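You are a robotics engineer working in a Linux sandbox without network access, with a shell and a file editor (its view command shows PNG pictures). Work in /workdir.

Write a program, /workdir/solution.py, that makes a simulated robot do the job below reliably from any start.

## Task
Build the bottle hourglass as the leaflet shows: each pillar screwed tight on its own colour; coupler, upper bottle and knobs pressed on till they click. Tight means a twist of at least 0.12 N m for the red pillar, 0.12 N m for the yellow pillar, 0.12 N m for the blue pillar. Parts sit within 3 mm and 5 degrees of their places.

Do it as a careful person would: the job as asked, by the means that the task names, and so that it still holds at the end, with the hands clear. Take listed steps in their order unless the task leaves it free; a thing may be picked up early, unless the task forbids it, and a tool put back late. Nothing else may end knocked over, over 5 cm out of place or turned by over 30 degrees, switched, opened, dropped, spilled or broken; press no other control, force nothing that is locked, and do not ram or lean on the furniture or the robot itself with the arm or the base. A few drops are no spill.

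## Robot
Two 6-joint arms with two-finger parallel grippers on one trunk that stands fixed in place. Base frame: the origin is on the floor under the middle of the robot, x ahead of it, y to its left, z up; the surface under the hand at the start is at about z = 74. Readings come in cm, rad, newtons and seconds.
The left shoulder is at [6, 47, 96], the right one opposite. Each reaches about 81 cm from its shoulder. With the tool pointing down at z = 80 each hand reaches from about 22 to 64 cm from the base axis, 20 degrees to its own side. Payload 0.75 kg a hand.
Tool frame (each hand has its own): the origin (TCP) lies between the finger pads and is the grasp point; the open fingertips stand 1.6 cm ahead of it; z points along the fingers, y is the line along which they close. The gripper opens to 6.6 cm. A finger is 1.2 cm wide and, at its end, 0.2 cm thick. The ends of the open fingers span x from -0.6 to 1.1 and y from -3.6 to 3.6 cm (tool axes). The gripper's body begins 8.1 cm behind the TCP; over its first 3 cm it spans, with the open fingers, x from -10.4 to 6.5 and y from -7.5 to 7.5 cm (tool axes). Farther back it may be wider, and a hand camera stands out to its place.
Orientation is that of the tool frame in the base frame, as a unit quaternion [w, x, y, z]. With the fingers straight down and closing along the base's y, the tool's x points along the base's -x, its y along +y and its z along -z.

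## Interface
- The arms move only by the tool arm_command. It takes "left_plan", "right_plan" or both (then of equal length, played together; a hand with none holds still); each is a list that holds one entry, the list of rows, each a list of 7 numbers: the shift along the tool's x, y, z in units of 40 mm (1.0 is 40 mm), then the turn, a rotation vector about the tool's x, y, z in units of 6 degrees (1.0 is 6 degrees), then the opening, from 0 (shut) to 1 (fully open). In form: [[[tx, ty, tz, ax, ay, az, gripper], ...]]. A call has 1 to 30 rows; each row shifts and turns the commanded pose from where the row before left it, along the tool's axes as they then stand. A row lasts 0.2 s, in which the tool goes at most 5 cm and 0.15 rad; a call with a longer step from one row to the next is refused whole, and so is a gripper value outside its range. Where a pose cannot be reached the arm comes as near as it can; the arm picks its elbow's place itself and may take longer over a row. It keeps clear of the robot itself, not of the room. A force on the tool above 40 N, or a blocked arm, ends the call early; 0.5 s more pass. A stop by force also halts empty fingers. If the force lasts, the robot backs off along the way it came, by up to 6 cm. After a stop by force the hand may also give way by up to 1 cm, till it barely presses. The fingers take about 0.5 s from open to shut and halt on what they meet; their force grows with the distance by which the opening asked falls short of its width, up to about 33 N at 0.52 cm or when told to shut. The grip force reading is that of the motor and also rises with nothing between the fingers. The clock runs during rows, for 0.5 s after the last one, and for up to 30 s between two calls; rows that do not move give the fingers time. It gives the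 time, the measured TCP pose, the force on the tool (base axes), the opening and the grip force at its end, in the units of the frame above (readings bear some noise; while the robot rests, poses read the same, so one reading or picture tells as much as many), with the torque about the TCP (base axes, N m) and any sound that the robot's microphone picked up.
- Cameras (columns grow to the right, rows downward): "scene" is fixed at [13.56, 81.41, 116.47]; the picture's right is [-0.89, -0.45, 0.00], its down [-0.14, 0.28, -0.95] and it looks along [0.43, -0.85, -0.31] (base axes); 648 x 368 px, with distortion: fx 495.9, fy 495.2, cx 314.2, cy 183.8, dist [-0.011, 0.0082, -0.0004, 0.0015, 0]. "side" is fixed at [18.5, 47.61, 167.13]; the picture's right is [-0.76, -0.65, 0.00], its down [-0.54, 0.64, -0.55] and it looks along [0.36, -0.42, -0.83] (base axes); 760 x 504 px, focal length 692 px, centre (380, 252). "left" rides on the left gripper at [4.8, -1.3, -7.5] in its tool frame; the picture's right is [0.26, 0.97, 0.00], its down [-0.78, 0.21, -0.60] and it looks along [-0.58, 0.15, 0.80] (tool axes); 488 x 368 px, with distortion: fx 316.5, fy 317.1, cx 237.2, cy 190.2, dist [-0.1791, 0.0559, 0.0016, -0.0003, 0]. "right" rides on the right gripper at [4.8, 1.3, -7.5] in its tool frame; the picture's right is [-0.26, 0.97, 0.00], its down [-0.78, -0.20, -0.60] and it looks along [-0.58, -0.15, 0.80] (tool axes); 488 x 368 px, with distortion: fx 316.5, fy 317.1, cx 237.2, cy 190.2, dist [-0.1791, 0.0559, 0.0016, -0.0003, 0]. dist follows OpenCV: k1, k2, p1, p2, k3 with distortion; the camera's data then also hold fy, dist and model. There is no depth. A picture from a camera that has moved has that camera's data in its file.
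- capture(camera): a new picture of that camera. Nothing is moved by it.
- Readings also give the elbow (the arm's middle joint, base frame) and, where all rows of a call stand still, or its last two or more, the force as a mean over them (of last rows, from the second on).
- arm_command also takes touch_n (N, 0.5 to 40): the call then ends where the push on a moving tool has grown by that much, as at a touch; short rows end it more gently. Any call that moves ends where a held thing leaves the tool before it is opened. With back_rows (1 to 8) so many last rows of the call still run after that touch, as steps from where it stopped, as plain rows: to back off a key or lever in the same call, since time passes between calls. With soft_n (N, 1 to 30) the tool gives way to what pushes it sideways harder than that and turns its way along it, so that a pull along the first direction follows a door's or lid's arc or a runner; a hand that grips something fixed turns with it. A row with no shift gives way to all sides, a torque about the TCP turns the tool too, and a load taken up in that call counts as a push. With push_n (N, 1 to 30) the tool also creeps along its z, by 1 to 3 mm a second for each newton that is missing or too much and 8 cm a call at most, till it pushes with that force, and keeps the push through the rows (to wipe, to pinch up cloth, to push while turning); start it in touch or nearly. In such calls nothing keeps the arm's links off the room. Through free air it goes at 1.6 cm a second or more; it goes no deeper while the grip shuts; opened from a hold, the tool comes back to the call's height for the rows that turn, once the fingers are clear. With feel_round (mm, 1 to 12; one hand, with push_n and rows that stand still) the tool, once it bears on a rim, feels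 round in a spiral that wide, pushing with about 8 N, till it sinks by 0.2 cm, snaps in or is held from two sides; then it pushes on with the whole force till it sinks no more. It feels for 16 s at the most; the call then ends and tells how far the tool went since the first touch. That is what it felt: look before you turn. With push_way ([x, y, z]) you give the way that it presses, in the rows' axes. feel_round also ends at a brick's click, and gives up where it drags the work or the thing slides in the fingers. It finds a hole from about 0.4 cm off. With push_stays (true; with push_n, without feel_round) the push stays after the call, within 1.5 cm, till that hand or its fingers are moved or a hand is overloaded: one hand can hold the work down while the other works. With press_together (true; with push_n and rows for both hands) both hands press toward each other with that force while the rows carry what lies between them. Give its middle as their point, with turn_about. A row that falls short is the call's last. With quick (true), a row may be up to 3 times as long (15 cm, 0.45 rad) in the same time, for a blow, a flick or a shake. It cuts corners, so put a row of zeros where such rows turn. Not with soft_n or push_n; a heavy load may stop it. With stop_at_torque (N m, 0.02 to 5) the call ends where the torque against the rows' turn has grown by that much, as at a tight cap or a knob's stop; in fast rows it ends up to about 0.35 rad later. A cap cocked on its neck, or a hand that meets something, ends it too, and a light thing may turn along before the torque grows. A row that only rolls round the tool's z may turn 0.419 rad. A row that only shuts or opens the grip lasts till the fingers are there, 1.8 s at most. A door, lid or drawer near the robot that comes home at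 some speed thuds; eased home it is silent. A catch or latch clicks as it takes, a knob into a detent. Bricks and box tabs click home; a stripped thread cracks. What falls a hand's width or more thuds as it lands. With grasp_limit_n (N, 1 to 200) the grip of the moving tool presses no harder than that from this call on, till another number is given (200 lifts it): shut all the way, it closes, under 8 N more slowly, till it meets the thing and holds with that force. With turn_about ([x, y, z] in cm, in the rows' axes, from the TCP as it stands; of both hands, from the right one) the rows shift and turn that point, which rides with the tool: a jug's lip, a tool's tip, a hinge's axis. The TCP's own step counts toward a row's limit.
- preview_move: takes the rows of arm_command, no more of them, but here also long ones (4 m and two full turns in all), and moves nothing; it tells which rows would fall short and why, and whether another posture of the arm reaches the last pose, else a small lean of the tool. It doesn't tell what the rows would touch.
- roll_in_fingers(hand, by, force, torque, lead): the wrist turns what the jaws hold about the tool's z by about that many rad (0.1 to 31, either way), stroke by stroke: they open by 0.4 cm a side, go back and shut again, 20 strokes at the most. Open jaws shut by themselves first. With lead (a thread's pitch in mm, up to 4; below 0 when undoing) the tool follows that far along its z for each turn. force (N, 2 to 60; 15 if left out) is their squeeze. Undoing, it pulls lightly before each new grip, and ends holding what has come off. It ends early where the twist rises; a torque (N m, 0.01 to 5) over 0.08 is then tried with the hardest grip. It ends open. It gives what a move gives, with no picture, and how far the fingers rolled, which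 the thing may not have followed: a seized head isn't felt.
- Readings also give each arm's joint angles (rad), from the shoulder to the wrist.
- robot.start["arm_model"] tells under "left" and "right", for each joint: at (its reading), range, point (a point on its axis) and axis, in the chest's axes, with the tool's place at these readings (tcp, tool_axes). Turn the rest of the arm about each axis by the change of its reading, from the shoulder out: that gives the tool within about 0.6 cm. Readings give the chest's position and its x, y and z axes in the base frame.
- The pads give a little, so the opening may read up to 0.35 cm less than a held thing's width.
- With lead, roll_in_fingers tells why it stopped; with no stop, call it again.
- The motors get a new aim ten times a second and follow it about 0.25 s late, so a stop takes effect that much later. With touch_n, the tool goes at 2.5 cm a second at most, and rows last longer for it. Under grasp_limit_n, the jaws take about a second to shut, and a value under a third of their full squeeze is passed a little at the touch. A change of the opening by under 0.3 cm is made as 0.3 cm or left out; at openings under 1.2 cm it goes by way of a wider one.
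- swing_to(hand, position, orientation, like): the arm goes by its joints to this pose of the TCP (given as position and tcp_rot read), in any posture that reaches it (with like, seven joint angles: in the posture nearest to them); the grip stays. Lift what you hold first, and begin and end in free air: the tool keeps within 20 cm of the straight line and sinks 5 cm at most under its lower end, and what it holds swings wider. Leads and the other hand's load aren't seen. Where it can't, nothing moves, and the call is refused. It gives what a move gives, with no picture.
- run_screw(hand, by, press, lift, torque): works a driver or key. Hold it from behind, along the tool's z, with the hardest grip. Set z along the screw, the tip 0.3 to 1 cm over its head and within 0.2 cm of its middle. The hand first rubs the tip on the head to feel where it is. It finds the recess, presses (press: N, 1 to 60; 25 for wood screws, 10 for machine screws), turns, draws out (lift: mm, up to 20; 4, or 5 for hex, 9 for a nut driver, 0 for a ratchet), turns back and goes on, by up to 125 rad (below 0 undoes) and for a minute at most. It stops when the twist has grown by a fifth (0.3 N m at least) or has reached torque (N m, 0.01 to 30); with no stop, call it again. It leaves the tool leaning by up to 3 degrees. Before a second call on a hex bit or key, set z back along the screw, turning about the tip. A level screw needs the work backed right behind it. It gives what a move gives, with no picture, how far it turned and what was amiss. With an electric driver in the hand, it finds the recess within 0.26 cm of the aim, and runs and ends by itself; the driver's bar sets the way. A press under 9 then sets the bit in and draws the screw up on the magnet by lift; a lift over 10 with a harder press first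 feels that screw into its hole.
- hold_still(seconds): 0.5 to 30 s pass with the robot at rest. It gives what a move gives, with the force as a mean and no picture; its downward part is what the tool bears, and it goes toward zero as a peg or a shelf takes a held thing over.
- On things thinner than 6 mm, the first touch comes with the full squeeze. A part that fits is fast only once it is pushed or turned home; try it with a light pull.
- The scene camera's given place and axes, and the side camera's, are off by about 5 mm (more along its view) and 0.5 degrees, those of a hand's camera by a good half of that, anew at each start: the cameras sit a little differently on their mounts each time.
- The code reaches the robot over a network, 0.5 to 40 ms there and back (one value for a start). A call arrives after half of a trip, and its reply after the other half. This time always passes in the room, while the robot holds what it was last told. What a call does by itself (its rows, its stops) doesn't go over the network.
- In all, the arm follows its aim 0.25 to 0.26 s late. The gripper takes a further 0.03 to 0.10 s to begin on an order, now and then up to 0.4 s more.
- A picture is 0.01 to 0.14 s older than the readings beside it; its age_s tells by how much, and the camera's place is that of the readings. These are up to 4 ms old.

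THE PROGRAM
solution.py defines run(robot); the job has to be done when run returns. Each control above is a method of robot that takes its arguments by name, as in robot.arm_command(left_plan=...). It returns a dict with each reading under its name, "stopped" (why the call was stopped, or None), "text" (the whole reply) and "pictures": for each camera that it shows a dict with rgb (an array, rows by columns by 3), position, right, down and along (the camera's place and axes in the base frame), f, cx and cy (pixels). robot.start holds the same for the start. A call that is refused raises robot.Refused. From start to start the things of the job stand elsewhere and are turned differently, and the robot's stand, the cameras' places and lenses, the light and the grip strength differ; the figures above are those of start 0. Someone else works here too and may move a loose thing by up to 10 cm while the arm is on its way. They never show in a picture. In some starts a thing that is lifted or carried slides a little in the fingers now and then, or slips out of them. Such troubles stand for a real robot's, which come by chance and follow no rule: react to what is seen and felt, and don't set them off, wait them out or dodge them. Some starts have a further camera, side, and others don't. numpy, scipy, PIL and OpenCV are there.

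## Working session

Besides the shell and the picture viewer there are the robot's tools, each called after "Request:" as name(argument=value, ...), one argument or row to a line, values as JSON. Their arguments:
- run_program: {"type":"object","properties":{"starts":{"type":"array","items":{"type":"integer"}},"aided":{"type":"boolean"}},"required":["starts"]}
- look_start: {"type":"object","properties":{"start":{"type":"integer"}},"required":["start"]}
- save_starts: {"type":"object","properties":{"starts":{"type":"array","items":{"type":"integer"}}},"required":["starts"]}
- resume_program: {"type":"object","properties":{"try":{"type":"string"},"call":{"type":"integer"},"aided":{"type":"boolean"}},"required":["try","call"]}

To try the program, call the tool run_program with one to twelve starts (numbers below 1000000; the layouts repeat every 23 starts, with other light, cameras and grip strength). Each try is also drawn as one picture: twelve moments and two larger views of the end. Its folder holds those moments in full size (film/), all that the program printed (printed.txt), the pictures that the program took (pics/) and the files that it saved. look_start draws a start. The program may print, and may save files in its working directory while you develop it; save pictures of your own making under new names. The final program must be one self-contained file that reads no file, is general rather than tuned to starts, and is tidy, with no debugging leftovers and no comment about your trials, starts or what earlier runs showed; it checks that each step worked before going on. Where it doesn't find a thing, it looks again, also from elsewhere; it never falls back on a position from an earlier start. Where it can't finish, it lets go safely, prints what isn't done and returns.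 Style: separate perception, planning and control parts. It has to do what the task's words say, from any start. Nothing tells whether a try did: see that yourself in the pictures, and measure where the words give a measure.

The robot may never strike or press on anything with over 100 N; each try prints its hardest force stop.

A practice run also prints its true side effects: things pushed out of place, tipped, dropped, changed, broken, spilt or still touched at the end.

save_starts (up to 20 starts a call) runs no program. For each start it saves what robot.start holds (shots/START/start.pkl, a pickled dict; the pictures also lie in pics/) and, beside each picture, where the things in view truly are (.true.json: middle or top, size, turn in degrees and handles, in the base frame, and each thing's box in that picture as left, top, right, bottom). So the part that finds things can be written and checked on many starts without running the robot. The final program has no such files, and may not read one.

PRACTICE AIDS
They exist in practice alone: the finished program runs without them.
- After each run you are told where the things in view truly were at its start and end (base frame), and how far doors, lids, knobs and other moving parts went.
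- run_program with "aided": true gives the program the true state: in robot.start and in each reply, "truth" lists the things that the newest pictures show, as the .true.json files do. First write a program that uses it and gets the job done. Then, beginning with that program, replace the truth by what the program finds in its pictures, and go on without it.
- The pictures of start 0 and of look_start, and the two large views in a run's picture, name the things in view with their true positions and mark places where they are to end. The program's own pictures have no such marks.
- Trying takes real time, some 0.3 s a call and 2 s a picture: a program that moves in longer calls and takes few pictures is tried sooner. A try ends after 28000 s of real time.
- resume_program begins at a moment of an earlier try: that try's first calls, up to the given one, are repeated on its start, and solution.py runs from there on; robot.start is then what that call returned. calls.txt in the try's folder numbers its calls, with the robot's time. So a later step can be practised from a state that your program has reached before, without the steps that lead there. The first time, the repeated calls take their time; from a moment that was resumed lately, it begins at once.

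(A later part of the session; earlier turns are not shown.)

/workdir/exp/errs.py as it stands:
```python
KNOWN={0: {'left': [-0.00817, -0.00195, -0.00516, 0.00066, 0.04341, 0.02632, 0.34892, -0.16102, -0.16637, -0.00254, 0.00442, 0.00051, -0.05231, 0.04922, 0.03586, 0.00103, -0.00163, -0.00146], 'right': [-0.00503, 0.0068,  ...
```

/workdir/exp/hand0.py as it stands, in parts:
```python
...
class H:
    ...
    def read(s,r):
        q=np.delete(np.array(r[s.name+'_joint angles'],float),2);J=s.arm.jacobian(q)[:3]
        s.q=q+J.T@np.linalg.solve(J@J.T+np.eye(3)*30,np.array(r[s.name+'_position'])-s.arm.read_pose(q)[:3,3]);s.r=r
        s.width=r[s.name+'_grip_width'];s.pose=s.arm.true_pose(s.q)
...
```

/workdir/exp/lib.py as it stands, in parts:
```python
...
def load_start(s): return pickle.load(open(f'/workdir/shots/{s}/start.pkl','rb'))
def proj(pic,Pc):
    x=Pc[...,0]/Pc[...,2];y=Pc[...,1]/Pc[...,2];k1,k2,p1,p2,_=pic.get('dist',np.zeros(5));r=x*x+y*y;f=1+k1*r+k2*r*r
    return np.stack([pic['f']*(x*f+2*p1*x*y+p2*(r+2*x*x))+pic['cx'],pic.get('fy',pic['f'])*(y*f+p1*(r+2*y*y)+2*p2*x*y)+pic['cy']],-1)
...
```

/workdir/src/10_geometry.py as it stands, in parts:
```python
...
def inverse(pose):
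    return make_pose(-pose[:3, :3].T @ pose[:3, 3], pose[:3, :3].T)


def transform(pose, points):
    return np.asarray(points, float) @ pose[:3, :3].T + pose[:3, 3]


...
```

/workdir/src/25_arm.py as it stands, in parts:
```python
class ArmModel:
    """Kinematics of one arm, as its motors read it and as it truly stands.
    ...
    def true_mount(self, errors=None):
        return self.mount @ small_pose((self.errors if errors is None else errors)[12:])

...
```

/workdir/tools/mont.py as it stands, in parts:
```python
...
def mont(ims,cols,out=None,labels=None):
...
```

```bash
cd /workdir && cat > exp/a12.py <<'EOF'
exec(open('exp/lib.py').read());exec(open('exp/errs.py').read())
from scipy.spatial import ConvexHull
d=pickle.load(open('runs/006_start0/log.pkl','rb'))['pics']
arm=ArmModel('left',load_start(0));arm.errors=np.array(KNOWN[0]['left']);M=arm.true_mount()
OUT=np.array([[-0.12,1.47],[0.85,1.47],[1.85,-3.6],[2.55,-4.6],[2.7,-5.1],[1.9,-6],[-1.85,-6],[-2.58,-5.3],[-1.9,-3.6]])
ims=[]
for e in d:
    if 'own' not in e: continue
    w=e['r']['left_grip_width'];pic=e['own'];im=(255*(pic['rgb'][...,::-1]/255.)**0.5).astype(np.uint8).copy()
    for sg in (1,-1):
        for y,c in ((np.interp(-OUT[:,1],[-1.47,6],[0,0.65]),(0,0,255)),(np.interp(-OUT[:,1],[-1.47,3.6,5.1],[0.15,2.25,2.5]),(0,255,0))):
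            P=np.c_[OUT[:,0],sg*(y+w/2),OUT[:,1]];P=np.vstack([a+(b-a)*np.linspace(0,1,40)[:,None] for a,b in zip(P,np.roll(P,1,0))]);Pc=transform(inverse(M),P);Pc=Pc[np.hypot(Pc[:,0],Pc[:,1])<1.2*Pc[:,2]]
            for u in proj(pic,Pc): cv2.circle(im,tuple(u.round().astype(int)),0,c,-1)
    ims.append(im[::-1,::-1]);print(w)
mont([ims[i] for i in (0,2,4,5,6,7)],3,'v/a.png')
seen=set()
for f in glob.glob('shots/*/pics/*.true.json'):
    for t in json.load(open(f))['things']:
        if t['name'] not in seen: seen.add(t['name']);print(t['name'],end='; ')
for r in ('013','014'):
  for e in pickle.load(open(f'runs/{r}_start0/log.pkl','rb')):
    for t in e.get('truth') or []:
        if t['name'] not in seen: seen.add(t['name']);print(t)
EOF
python3 exp/a12.py
```

```text
6.59
6.59
0.0
0.0
1.01
2.2
4.39
5.62
hourglass foot; brass collar; three-armed yoke; cork cup; sand-filled mini bottle; red pillar; ball knob; yellow pillar; blue pillar; neck coupler; empty mini bottle; {'name': 'frame parts tray', 'centre': [55.5, 24.0, 76.1], 'size': [26.0, 30.0, 4.2], 'yaw': -90.0, 'tilt': 0, 'foot_top_z': [74.0, 78.2]}
```

View /workdir/v/a.png

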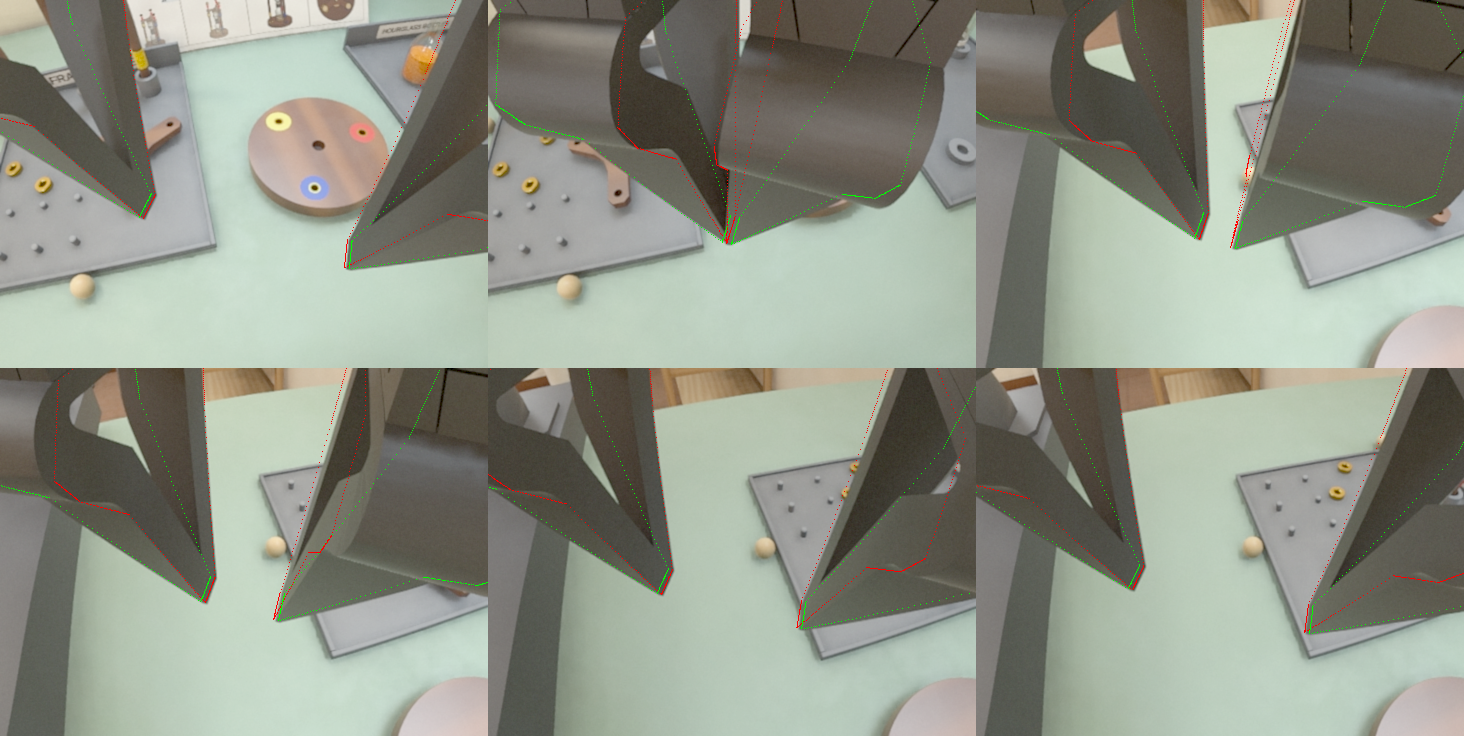

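```bash
cd /workdir; ls; ls src exp tools; wc -l src/*
```

```text
exp
mk.sh
pics
runs
shots
solution.py
src
start0
tools
v
exp:
a10.py
a11.py
a12.py
a4.py
a5.py
a6.py
a7.py
a8.py
a9.py
base.py
cal.pkl
cal.py
cal2.py
cal3.py
dev.py
e1.py
e10.py
e11.py
e2.py
e3.py
e4.py
e5.py
e6.py
e7.py
e8.py
e9.py
errs.py
grid.py
hand0.py
lib.py

src:
00_head.py
10_geometry.py
25_arm.py
60_hand.py

tools:
crop.py
mont.py
show.py
   14 src/00_head.py
   97 src/10_geometry.py
  117 src/25_arm.py
  197 src/60_hand.py
  425 total
```

```bash
cd /workdir; cat src/00_head.py src/10_geometry.py src/25_arm.py
```

```text
"""Builds the bottle hourglass of the leaflet with two soft-jointed arms and their hand cameras.

Lengths are in cm and angles in rad. A pose is a 4 x 4 matrix in the base frame. The file has
five parts: geometry, models of the parts and the arms, perception, planning and control; the
steps of the leaflet come last.
"""
import itertools
from dataclasses import dataclass, field

import cv2
import numpy as np
from scipy.optimize import least_squares
from scipy.spatial.transform import Rotation


# ======================================================================================
# Geometry
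# ======================================================================================

UP = np.array([0.0, 0.0, 1.0])
DEG = np.pi / 180


def unit(v):
    v = np.asarray(v, float)
    return v / (np.linalg.norm(v, axis=-1, keepdims=True) + 1e-12)


def turn(rotation_vector):
    return cv2.Rodrigues(np.asarray(rotation_vector, float))[0]


def turn_vector(matrix):
    return Rotation.from_matrix(matrix).as_rotvec()


def about_y(angle):
    c, s = np.cos(angle), np.sin(angle)
    return np.array([[c, 0, s], [0, 1, 0], [-s, 0, c]])


def about_z(angle):
    c, s = np.cos(angle), np.sin(angle)
    return np.array([[c, -s, 0], [s, c, 0], [0, 0, 1]])


def make_pose(position=(0, 0, 0), rotation=np.eye(3)):
    pose = np.eye(4)
    pose[:3, :3], pose[:3, 3] = rotation, position
    return pose


def small_pose(change):
    """The pose of a shift and a rotation vector, six numbers."""
    return make_pose(change[:3], turn(change[3:6]))


def inverse(pose):
    return make_pose(-pose[:3, :3].T @ pose[:3, 3], pose[:3, :3].T)


def transform(pose, points):
    return np.asarray(points, float) @ pose[:3, :3].T + pose[:3, 3]


def shifted(pose, shift):
    return make_pose(pose[:3, 3] + shift, pose[:3, :3])


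def nudged(pose, change):
    """Shifts a pose and turns it about its own origin, both along the outer axes."""
    return make_pose(pose[:3, 3] + change[:3], turn(change[3:6]) @ pose[:3, :3])


def difference(pose, reference):
    """The change that nudges the reference onto the pose."""
    return np.r_[pose[:3, 3] - reference[:3, 3], turn_vector(pose[:3, :3] @ reference[:3, :3].T)]


def turned_about(pose, point, rotation):
    return make_pose(point + rotation @ (pose[:3, 3] - point), rotation @ pose[:3, :3])


def aligning(source, target):
    """The least rotation that takes one unit vector to another."""
    axis = np.cross(source, target)
    if np.linalg.norm(axis) < 1e-6 and source @ target < 0:
        return turn(np.pi * unit(np.cross(source, [0.6, 0.8, 0.1])))
    return turn(unit(axis) * np.arctan2(np.linalg.norm(axis), source @ target))


def heading(vector):
    return np.arctan2(vector[1], vector[0])


def level(angle):
    return np.array([np.cos(angle), np.sin(angle), 0.0])


def wrapped(angle, period=2 * np.pi):
    return (angle + period / 2) % period - period / 2


def tilt_of(pose):
    return np.arccos(np.clip(pose[2, 2], -1, 1))


def leaning(azimuth, pitch):
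    """The turn of a hand that points along an azimuth, pitched down, with its camera below."""
    return about_z(azimuth) @ about_y(np.pi / 2 + pitch)


class ArmModel:
    """Kinematics of one arm, as its motors read it and as it truly stands.

    The true hand differs from the reading by an offset in each joint and a slight lean of the
    shoulder; the camera sits a little off its given place. These errors are calibrated.
    """

    ERROR_SPREAD = np.r_[np.array([1.2, 0.7, 0.7, 3, 3, 3]) * DEG,
                         [0.15] * 3, [0.3 * DEG] * 3, [0.3] * 3, [0.3 * DEG] * 3]
    WRIST_SINGULAR = 0.2
    ELBOW_STRAIGHT = 0.28

    def __init__(self, name, start):
        model = start["arm_model"][name]
        real = [0, 1, 3, 4, 5, 6]
        points, at = np.array(model["point"]), np.array(model["at"])
        self.name = name
        self.side = 1 if name == "left" else -1
        self.shoulder = points[1] + start["chest position"]
        self.limits = np.array(model["range"])[real].T
        self.upper = np.linalg.norm(points[3] - points[1])
        self.fore = np.linalg.norm(points[5] - points[3])
        self.hand = np.linalg.norm(model["tcp"] - points[5])
        outward = level(-self.side * at[0])
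        self.crank = np.arctan2((points[3] - points[1]) @ outward, points[3][2] - points[1][2]) - at[1]
        self.mount = inverse(self.read_pose(at[real])) @ camera_pose(start["pictures"][name])
        self.errors = np.zeros(18)

    def chain(self, q):
        """The joints' axes, the elbow, the wrist and the tool's pose."""
        waist = about_z(-self.side * q[0])
        elbow = self.shoulder + waist @ about_y(q[1] + self.crank)[:, 2] * self.upper
        forearm = waist @ about_y(q[1] + q[2])
        wrist = elbow + forearm[:, 2] * self.fore
        rolled = forearm @ about_z(-self.side * q[3])
        tool = rolled @ about_y(q[4]) @ about_z(-self.side * q[5])
        axes = np.array([-self.side * UP, waist[:, 1], waist[:, 1], -self.side * forearm[:, 2],
                         rolled[:, 1], -self.side * tool[:, 2]])
        return axes, elbow, wrist, make_pose(wrist + tool[:, 2] * self.hand, tool)

    def read_pose(self, q):
        return self.chain(q)[3]

    def jacobian(self, q):
        axes, elbow, wrist, tool = self.chain(q)
        pivots = np.array([self.shoulder, self.shoulder, elbow, wrist, wrist, wrist])
        return np.c_[np.cross(axes, tool[:3, 3] - pivots), axes].T

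    def stand(self, errors):
        return make_pose(self.shoulder) @ small_pose(errors[6:12]) @ make_pose(-self.shoulder)

    def true_pose(self, q, errors=None):
        errors = self.errors if errors is None else errors
        return self.stand(errors) @ self.read_pose(q + errors[:6])

    def true_mount(self, errors=None):
        return self.mount @ small_pose((self.errors if errors is None else errors)[12:])

    def true_camera(self, q, given, errors=None):
        """Where the camera truly is, from the place that comes with its picture."""
        errors = self.errors if errors is None else errors
        return self.true_pose(q, errors) @ inverse(self.read_pose(q)) @ given @ small_pose(errors[12:])

    def readings_for(self, pose):
        """The two sets of joint readings, elbow up, at which the motors read this pose."""
        reach = pose[:3, 3] - pose[:3, 2] * self.hand - self.shoulder
        span, a, b = np.linalg.norm(reach), self.upper, self.fore
        if not 15 < span < a + b - 0.01:
            return []
        azimuth, slope = heading(reach), np.arctan2(np.hypot(*reach[:2]), reach[2])
        upper = slope - np.arccos((a * a + span * span - b * b) / (2 * a * span)) - self.crank
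        fore = slope + np.arccos((b * b + span * span - a * a) / (2 * b * span))
        wrist = (about_z(azimuth) @ about_y(fore)).T @ pose[:3, :3]
        return [np.array([-self.side * azimuth, upper, fore - upper,
                          -self.side * np.arctan2(sign * wrist[1, 2], sign * wrist[0, 2]),
                          sign * np.arccos(np.clip(wrist[2, 2], -1, 1)),
                          -self.side * np.arctan2(sign * wrist[2, 1], -sign * wrist[2, 0])]) for sign in (1, -1)]

    def nearest_reading(self, pose, like):
        return min(self.readings_for(pose), key=lambda q: np.abs(q - like).sum(), default=like)

    def postures(self, pose):
        """The joint readings, well within their ranges, at which the true hand has this pose."""
        found = [q - self.errors[:6] for q in self.readings_for(inverse(self.stand(self.errors)) @ pose)]
        return [q for q in found if q[2] - self.crank > self.ELBOW_STRAIGHT
                and np.all(q > self.limits[0] + 0.06) and np.all(q < self.limits[1] - 0.06)]

    def nearest_posture(self, pose, like):
        return min(self.postures(pose), key=lambda q: np.abs(q - like).sum(), default=None)

    def line(self, q, poses, spacing=1.5):
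        """The postures along straight lines from q through poses, or None where they break off."""
        found, start = [], self.true_pose(q)
        for pose in poses:
            change = difference(pose, start)
            count = int(max(np.linalg.norm(change[:3]), 20 * np.linalg.norm(change[3:])) / spacing) + 1
            for part in np.arange(1, count + 1) / count:
                last, q = q, self.nearest_posture(nudged(start, change * part), q)
                if q is None or np.abs(q - last).max() > 0.3 * spacing:
                    return None
                found.append(q)
            start = pose
        return found

    def gravity_torques(self, q):
        """The torque of the arm's weight about each joint, N m."""
        axes, elbow, wrist, tool = self.chain(q)
        hand, forearm, upper = 6.0 * tool[:3, 2], 1.3 * (wrist - elbow), 2.0 * (elbow - self.shoulder)
        levers = np.array([hand * 0, hand + forearm + upper, hand + forearm, hand, hand, hand])
        return 0.098 * np.sum(axes * np.cross(levers, -UP), axis=1)


def camera_pose(picture):
    u, _, vt = np.linalg.svd(np.c_[picture["right"], picture["down"], picture["along"]])
    return make_pose(picture["position"], u @ vt)
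```

```bash
cd /workdir; cat src/60_hand.py exp/dev.py exp/errs.py exp/lib.py exp/e11.py mk.sh
```

```text
# ======================================================================================
# Control
# ======================================================================================

class Setback(Exception):
    """A move did not go as planned; the step that made it may be tried again."""


class JointPlay:
    """How the soft joints trail their aims: they sag, and friction holds them within a band."""

    STIFFNESS = np.array([50, 265, 227, 15, 45, 10.4])
    # Per joint, in mrad: a constant, the sag per N m, the friction and its rise per N m.
    TYPICAL = np.array([[0, 0, 4.8, 0], [0, 2.92, 2.8, 1.37], [0, 2.5, 5, 1],
                        [0, 25, 2.4, 4], [1, 7, 2.5, 2], [0, 0, 4.3, 0]]) / 1000
    SPREAD = np.array([[1, 1, 2, 1], [2, 0.3, 2, 0.3], [2, 0.4, 2.5, 0.4],
                       [1, 15, 1, 4], [2, 3, 1, 2], [1, 1, 1.5, 1]]) / 1000
    NOISE = np.array([2.5, 2.5, 2.5, 8, 4, 8]) / 1000

    def __init__(self, arm):
        self.arm = arm
        self.terms = self.TYPICAL.copy()
        self.covariance = np.array([np.diag(row ** 2) for row in self.SPREAD])
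        self.bias = np.zeros(6)

    def band(self, q):
        """The middle and the half width of the band in which reading minus aim comes to rest."""
        torques = self.arm.gravity_torques(q)
        constant, sag, friction, rise = self.terms.T
        return constant + sag * torques + self.bias, np.maximum(friction + rise * np.abs(torques), 0.001)

    def aim_for(self, q, way, force=(0, 0, 0)):
        """The aim that brings the joints to q, moving this way, with the hand exerting a force."""
        middle, half = self.band(q)
        return q - middle + way * half + self.arm.jacobian(q)[:3].T @ force / 100 / self.STIFFNESS

    def learn(self, q, aim, way, clean, trust=0.8):
        """Takes in the end of a free move; clean marks the joints that had a good run-up."""
        torques = self.arm.gravity_torques(q)
        for j in np.flatnonzero(clean):
            features = np.array([1, torques[j], -way[j], -way[j] * abs(torques[j])])
            spread = self.covariance[j] @ features
            gain = spread / (features @ spread + self.NOISE[j] ** 2)
            surprise = q[j] - aim[j] - features @ self.terms[j]
            if abs(surprise) < 5 * self.NOISE[j]:
                self.terms[j] += gain * surprise
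                self.covariance[j] -= np.outer(gain, spread)
        middle, half = self.band(q)
        lag = q - aim - middle
        self.bias += trust * (lag - np.where(way != 0, -way * half, np.clip(lag, -half, half)))
        self.bias = np.clip(self.bias, -8 * self.NOISE, 8 * self.NOISE)


class Hand:
    """Moves one hand to true poses, making up for its arm's sag and friction."""

    FULL_OPENING = 6.6
    RUN_UP = np.array([10, 12, 12, 14, 14, 14]) / 1000

    def __init__(self, robot, name, start):
        self.robot, self.name = robot, name
        self.arm = ArmModel(name, start)
        self.play = JointPlay(self.arm)
        self.opening = self.FULL_OPENING
        self.way = np.zeros(6)
        self.load = None
        self.take_readings(start)
        self.aim = self.play.aim_for(self.q, self.way)
        self.goal = self.q

    @property
    def pose(self):
        return self.arm.true_pose(self.q)

    def take_readings(self, reply):
        """The position reading is finer than the joint readings and is used to sharpen them."""
        q = np.delete(np.array(reply[self.name + "_joint angles"], float), 2)
        jacobian = self.arm.jacobian(q)[:3]
        miss = np.array(reply[self.name + "_position"]) - self.arm.read_pose(q)[:3, 3]
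        self.q = q + jacobian.T @ np.linalg.solve(jacobian @ jacobian.T + 30 * np.eye(3), miss)
        self.width = reply[self.name + "_grip_width"]
        self.force = np.array(reply[self.name + "_wrist_force"])
        self.reply = reply

    def call(self, control, **arguments):
        try:
            self.take_readings(control(**arguments))
        except self.robot.Refused as refusal:
            raise Setback(f"the {self.name} arm refused a move: {refusal}") from refusal
        if "commanded pose is now the measured" in (self.reply["stopped"] or ""):
            self.aim = self.goal = self.q
            raise Setback(f"the {self.name} arm was {self.reply['stopped']}")

    def play_aims(self, aims, **options):
        """Sends joint aims as rows, one each."""
        for first in range(0, len(aims), 30):
            rows = []
            for aim in aims[first:first + 30]:
                step = inverse(self.arm.read_pose(self.aim)) @ self.arm.read_pose(aim)
                rows.append([*step[:3, 3] / 4, *turn_vector(step[:3, :3]) / (6 * DEG),
                             self.opening / self.FULL_OPENING])
                self.aim = aim
            self.call(self.robot.arm_command, **{self.name + "_plan": [np.array(rows).tolist()]}, **options)

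    def swing_aim(self, aim):
        pose = self.arm.read_pose(aim)
        self.call(self.robot.swing_to, hand=self.name, position=pose[:3, 3].tolist(),
                  orientation=np.roll(Rotation.from_matrix(pose[:3, :3]).as_quat(), 1).tolist(),
                  like=np.insert(aim, 2, 0).tolist())
        self.aim = aim

    def swing(self, q):
        """Goes to a posture by the joints, in free air."""
        travel = q - self.q
        self.way = np.sign(travel)
        self.play.bias *= 0.3
        self.swing_aim(self.play.aim_for(q, self.way))
        self.goal = q
        if np.abs(self.q - q)[[0, 1, 2, 4]].max() > 0.12:
            raise Setback(f"the {self.name} arm did not reach its posture")
        self.play.learn(self.q, self.aim, self.way, np.abs(travel) > 0.05)

    def follow(self, postures, pace=2.5, free=True, **options):
        """Goes through postures at a pace in cm a row; a free move teaches the model of the play."""
        aims, last, run = [self.aim], self.q, np.zeros(6)
        for q in postures:
            way = np.where(np.abs(q - last) > 0.001, np.sign(q - last), self.way)
            run = np.where(way == self.way, run, 0) + np.abs(q - last)
            self.way, last = way, q
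            aims.append(self.play.aim_for(q, way))
        self.play_aims(self.paced(aims, pace), **options)
        self.goal = postures[-1]
        if free:
            self.play.learn(self.q, self.aim, self.way * (run > 0.004), run > 0.012)

    def paced(self, aims, pace):
        """Spreads a chain of aims over rows that keep to the pace."""
        poses = [self.arm.read_pose(aim) for aim in aims]
        steps = [difference(b, a) for a, b in zip(poses, poses[1:])]
        rows = [max(np.linalg.norm(s[:3]) / pace, np.linalg.norm(s[3:]) / 0.11,
                    np.abs(b - a).max() / 0.2, 0.01) for s, a, b in zip(steps, aims, aims[1:])]
        times = np.r_[0, np.cumsum(rows)]
        ticks = np.linspace(0, times[-1], int(np.ceil(times[-1])) + 1)[1:]
        return list(np.array([np.interp(ticks, times, column) for column in np.transpose(aims)]).T)

    def move(self, *poses, **options):
        """Goes along straight lines through poses."""
        postures = self.arm.line(self.goal, poses)
        if postures is None:
            raise Setback(f"the {self.name} arm cannot follow the line")
        self.follow(postures, **options)

    def arrive(self, pose, onward=-UP, **options):
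        """Comes to a pose with every joint already running the way that the next move needs."""
        postures = self.arm.line(self.goal, [pose])
        if postures is None:
            raise Setback(f"the {self.name} arm cannot follow the line")
        q = postures[-1]
        rates = np.linalg.solve(self.arm.jacobian(q), np.r_[onward, 0, 0, 0])
        way = np.where(np.abs(rates) > 0.001, np.sign(rates), np.where(q >= self.q, 1, -1))
        self.follow(postures[:-1] + [q - way * self.RUN_UP], **options)
        self.follow([q], pace=0.5)

    def step(self, point, target, force=(0, 0, 0), free=True):
        """Brings a point that rides with the hand to a place close by.

        The orientation that is asked stays the same, since the robot takes turns only coarsely.
        """
        start, spot = self.q, transform(self.pose, point)
        jacobian = self.arm.jacobian(start)
        follows = np.linalg.inv(jacobian)[:, :3]
        moves = jacobian[:3] + np.cross(jacobian[3:].T, spot - self.pose[:3, 3]).T
        middle, half = self.play.band(start)
        middle = middle - jacobian[:3].T @ force / 100 / self.play.STIFFNESS

        def travel(shift):
            centre = self.aim + follows @ shift + middle - start
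            return np.clip(0, centre - half, centre + half)

        shift = np.zeros(3)
        for _ in range(150):
            shift += 0.4 * (target - spot - moves @ travel(shift))
        expected = travel(shift)
        aim = self.arm.nearest_reading(shifted(self.arm.read_pose(self.aim), shift), self.aim)
        self.play_aims(self.paced([self.aim, aim], 0.5))
        moved = self.q - start
        self.way = np.where(np.abs(moved) > 0.0015, np.sign(moved), self.way)
        self.goal = self.q
        if free:
            running = np.sign(moved) * (np.abs(moved) > 0.0015) * (moved * expected >= 0)
            self.play.learn(self.q, self.aim, running, np.zeros(6, bool), trust=0.55)

    def grip(self, opening, **options):
        self.opening = float(np.clip(opening, 0, self.FULL_OPENING))
        self.play_aims([self.aim] * 3, **options)


import pickle,builtins
np.set_printoptions(precision=2,suppress=True,linewidth=200)
LOG=[]
_call=Hand.call
def _logged(self,control,**a):
    try: _call(self,control,**a)
    finally: LOG.append(dict(kind=getattr(control,'__name__','call'),h=self.name,q=self.q,qc=self.aim,pose=self.pose,r={k:v for k,v in self.reply.items() if k not in('pictures','truth')}))
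Hand.call=_logged
def lean(h,p,pitch,daz=0,roll=0):
    p=np.array(p,float);return make_pose(p,leaning(heading(p-h.arm.shoulder)+daz*DEG,pitch*DEG)@about_z(roll*DEG))
def lookpose(h,eye,target):
    z=unit(np.array(target,float)-eye);d=unit(UP-z*(UP@z));return make_pose(eye,np.c_[np.cross(d,z),d,z])@inverse(h.arm.true_mount())
def sw(h,T): h.swing(min(h.arm.postures(T),key=lambda q:abs(q[3])+0.3*abs(q[5])))
def snap(h,tag='',other=None):
    r=h.robot.capture(camera=h.name);p=r['pictures'][h.name]
    LOG.append(dict(kind='pic',h=h.name,q=h.q,pose=h.pose,tag=tag,pic=p,cam=h.arm.true_camera(h.q,camera_pose(p)),truth=r.get('truth'),other=other and other.pose,width=h.width,other_width=other and other.width));return r.get('truth',[])
def tr(truth,name,near=None):
    c=[t for t in truth if name in t['name']]
    if near is not None: c.sort(key=lambda t:np.linalg.norm(np.array(t['centre'])-near))
    return c and (np.array(c[0]['centre']),c[0]['tilt'],c[0]['yaw'])
def run(robot):
    start=robot.start if robot.start['t']==0 else pickle.load(open('/workdir/shots/%d/start.pkl'%START,'rb'))
    hs=[Hand(robot,n,start) for n in('left','right')]
    for h in hs:
        h.arm.errors=np.array(KNOWN[START][h.name]);h.take_readings(robot.start);h.goal=h.q;h.aim=h.play.aim_for(h.q,h.way)
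        if robot.start['t']>0 and robot.start[h.name+'_gripper_force']>10: h.opening=0
    try: job(robot,*hs)
    finally: pickle.dump(LOG,open('log.pkl','wb'))
KNOWN={0: {'left': [-0.00817, -0.00195, -0.00516, 0.00066, 0.04341, 0.02632, 0.34892, -0.16102, -0.16637, -0.00254, 0.00442, 0.00051, -0.05231, 0.04922, 0.03586, 0.00103, -0.00163, -0.00146], 'right': [-0.00503, 0.0068, -0.00202, 0.04599, -0.04358, -0.00396, -0.46072, -0.64133, 0.02764, 0.00602, -0.00366, -0.00031, 0.04631, -0.04737, 0.29474, 6e-05, 0.00073, 0.00069]}, 1: {'left': [-0.01099, 0.00127, -8e-05, 0.04131, 0.00153, -0.0558, 0.06456, 0.34014, -0.17015, -0.00639, -0.00082, 0.00068, 0.21975, -0.25075, -0.43868, -0.00196, 0.00258, 0.00215], 'right': [-0.01449, -0.00452, 0.00015, 0.03629, 0.04264, -0.02237, 0.54745, -0.05992, 0.00688, 0.00181, 0.00534, -0.00088, 0.19883, -0.1499, -0.27792, 0.0026, 0.00409, 0.00235]}, 23: {'left': [-0.00842, 0.00048, -0.00622, 0.00092, 0.04301, 0.02787, 0.31947, -0.14854, -0.09394, -0.00435, 0.00478, 0.00052, 0.14139, 0.01148, 0.26574, -0.0011, 0.00083, -8e-05], 'right': [-0.00612, 0.00716, -0.00202, 0.04614, -0.04364, 0.0006, -0.48297, -0.62317, 0.07604, 0.00597, -0.003, -0.00038, 0.09338, -0.2262, -0.19356, -0.00571, -0.00278, -0.00194]}}
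import glob,pickle,sys,json,os,time
for _f in sorted(glob.glob('/workdir/src/[0-8]*.py')): exec(compile(open(_f).read(),_f,'exec'))
np.set_printoptions(precision=2,suppress=True,linewidth=200)
sys.path.insert(0,'/workdir/tools'); from mont import mont
def load_start(s): return pickle.load(open(f'/workdir/shots/{s}/start.pkl','rb'))
def proj(pic,Pc):
    x=Pc[...,0]/Pc[...,2];y=Pc[...,1]/Pc[...,2];k1,k2,p1,p2,_=pic.get('dist',np.zeros(5));r=x*x+y*y;f=1+k1*r+k2*r*r
    return np.stack([pic['f']*(x*f+2*p1*x*y+p2*(r+2*x*x))+pic['cx'],pic.get('fy',pic['f'])*(y*f+p1*(r+2*y*y)+2*p2*x*y)+pic['cy']],-1)
def plane(pic,C,o,ex,ey,xr,yr,ppc,step=1,gamma=0.65):
    xs=np.arange(xr[0],xr[1],1/ppc);ys=np.arange(yr[1],yr[0],-1/ppc);P=o+xs[None,:,None]*ex+ys[:,None,None]*ey
    Pc=transform(inverse(C),P);uv=proj(pic,Pc).astype(np.float32);uv[(np.hypot(Pc[...,0],Pc[...,1])>1.3*Pc[...,2])]=-9
    im=cv2.remap(np.ascontiguousarray(pic['rgb'][...,::-1]),uv[...,0],uv[...,1],cv2.INTER_CUBIC);im=(255*(im/255.)**gamma).astype(np.uint8);ov=im.copy()
    for x in np.arange(np.ceil(xr[0]/step)*step,xr[1],step):
        u=int(round((x-xr[0])*ppc));cv2.line(ov,(u,0),(u,2000),(255,255,0),1);cv2.putText(im,'%g'%x,(u+2,12),0,0.35,(0,0,255),1)
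    for y in np.arange(np.ceil(yr[0]/step)*step,yr[1],step):
        u=int(round((yr[1]-y)*ppc));cv2.line(ov,(0,u),(2000,u),(255,255,0),1);cv2.putText(im,'%g'%y,(2,u-2),0,0.35,(0,0,255),1)
    return cv2.addWeighted(im,0.75,ov,0.25,0)
START=0
def job(robot,L,R):
    L.opening=3;P=L.pose;L.swing_aim(L.aim);L.move(shifted(P,-P[:3,2]*9+[0,0,2]),shifted(P,-P[:3,2]*10+[0,0,16]));print(tr(snap(R),'yellow'))
    T=lean(L,[36.3,3.6,93],90);sw(L,shifted(T,[-3,4,11]));L.grip(4.5);L.move(shifted(T,[0,0,9]));L.arrive(shifted(T,[0,0,1]));L.step([0,0,0],T[:3,3]);L.step([0,0,0],T[:3,3]);snap(L)
    print(tr(snap(R),'yellow'),L.pose[:3,3])
    for k in range(3):
        r=robot.roll_in_fingers(hand='left',by=6.28,force=15,torque=0.2,lead=1.5);L.take_readings(r);t=snap(R)
        print(r['text'].split('chest axes')[1][54:],r['t'],L.pose[:3,3],L.q[5],L.width,tr(t,'yellow'),tr(t,'foot'))
        if 'stopped' in r['text']: break
#!/bin/bash
cat "$@" > /workdir/solution.py
```

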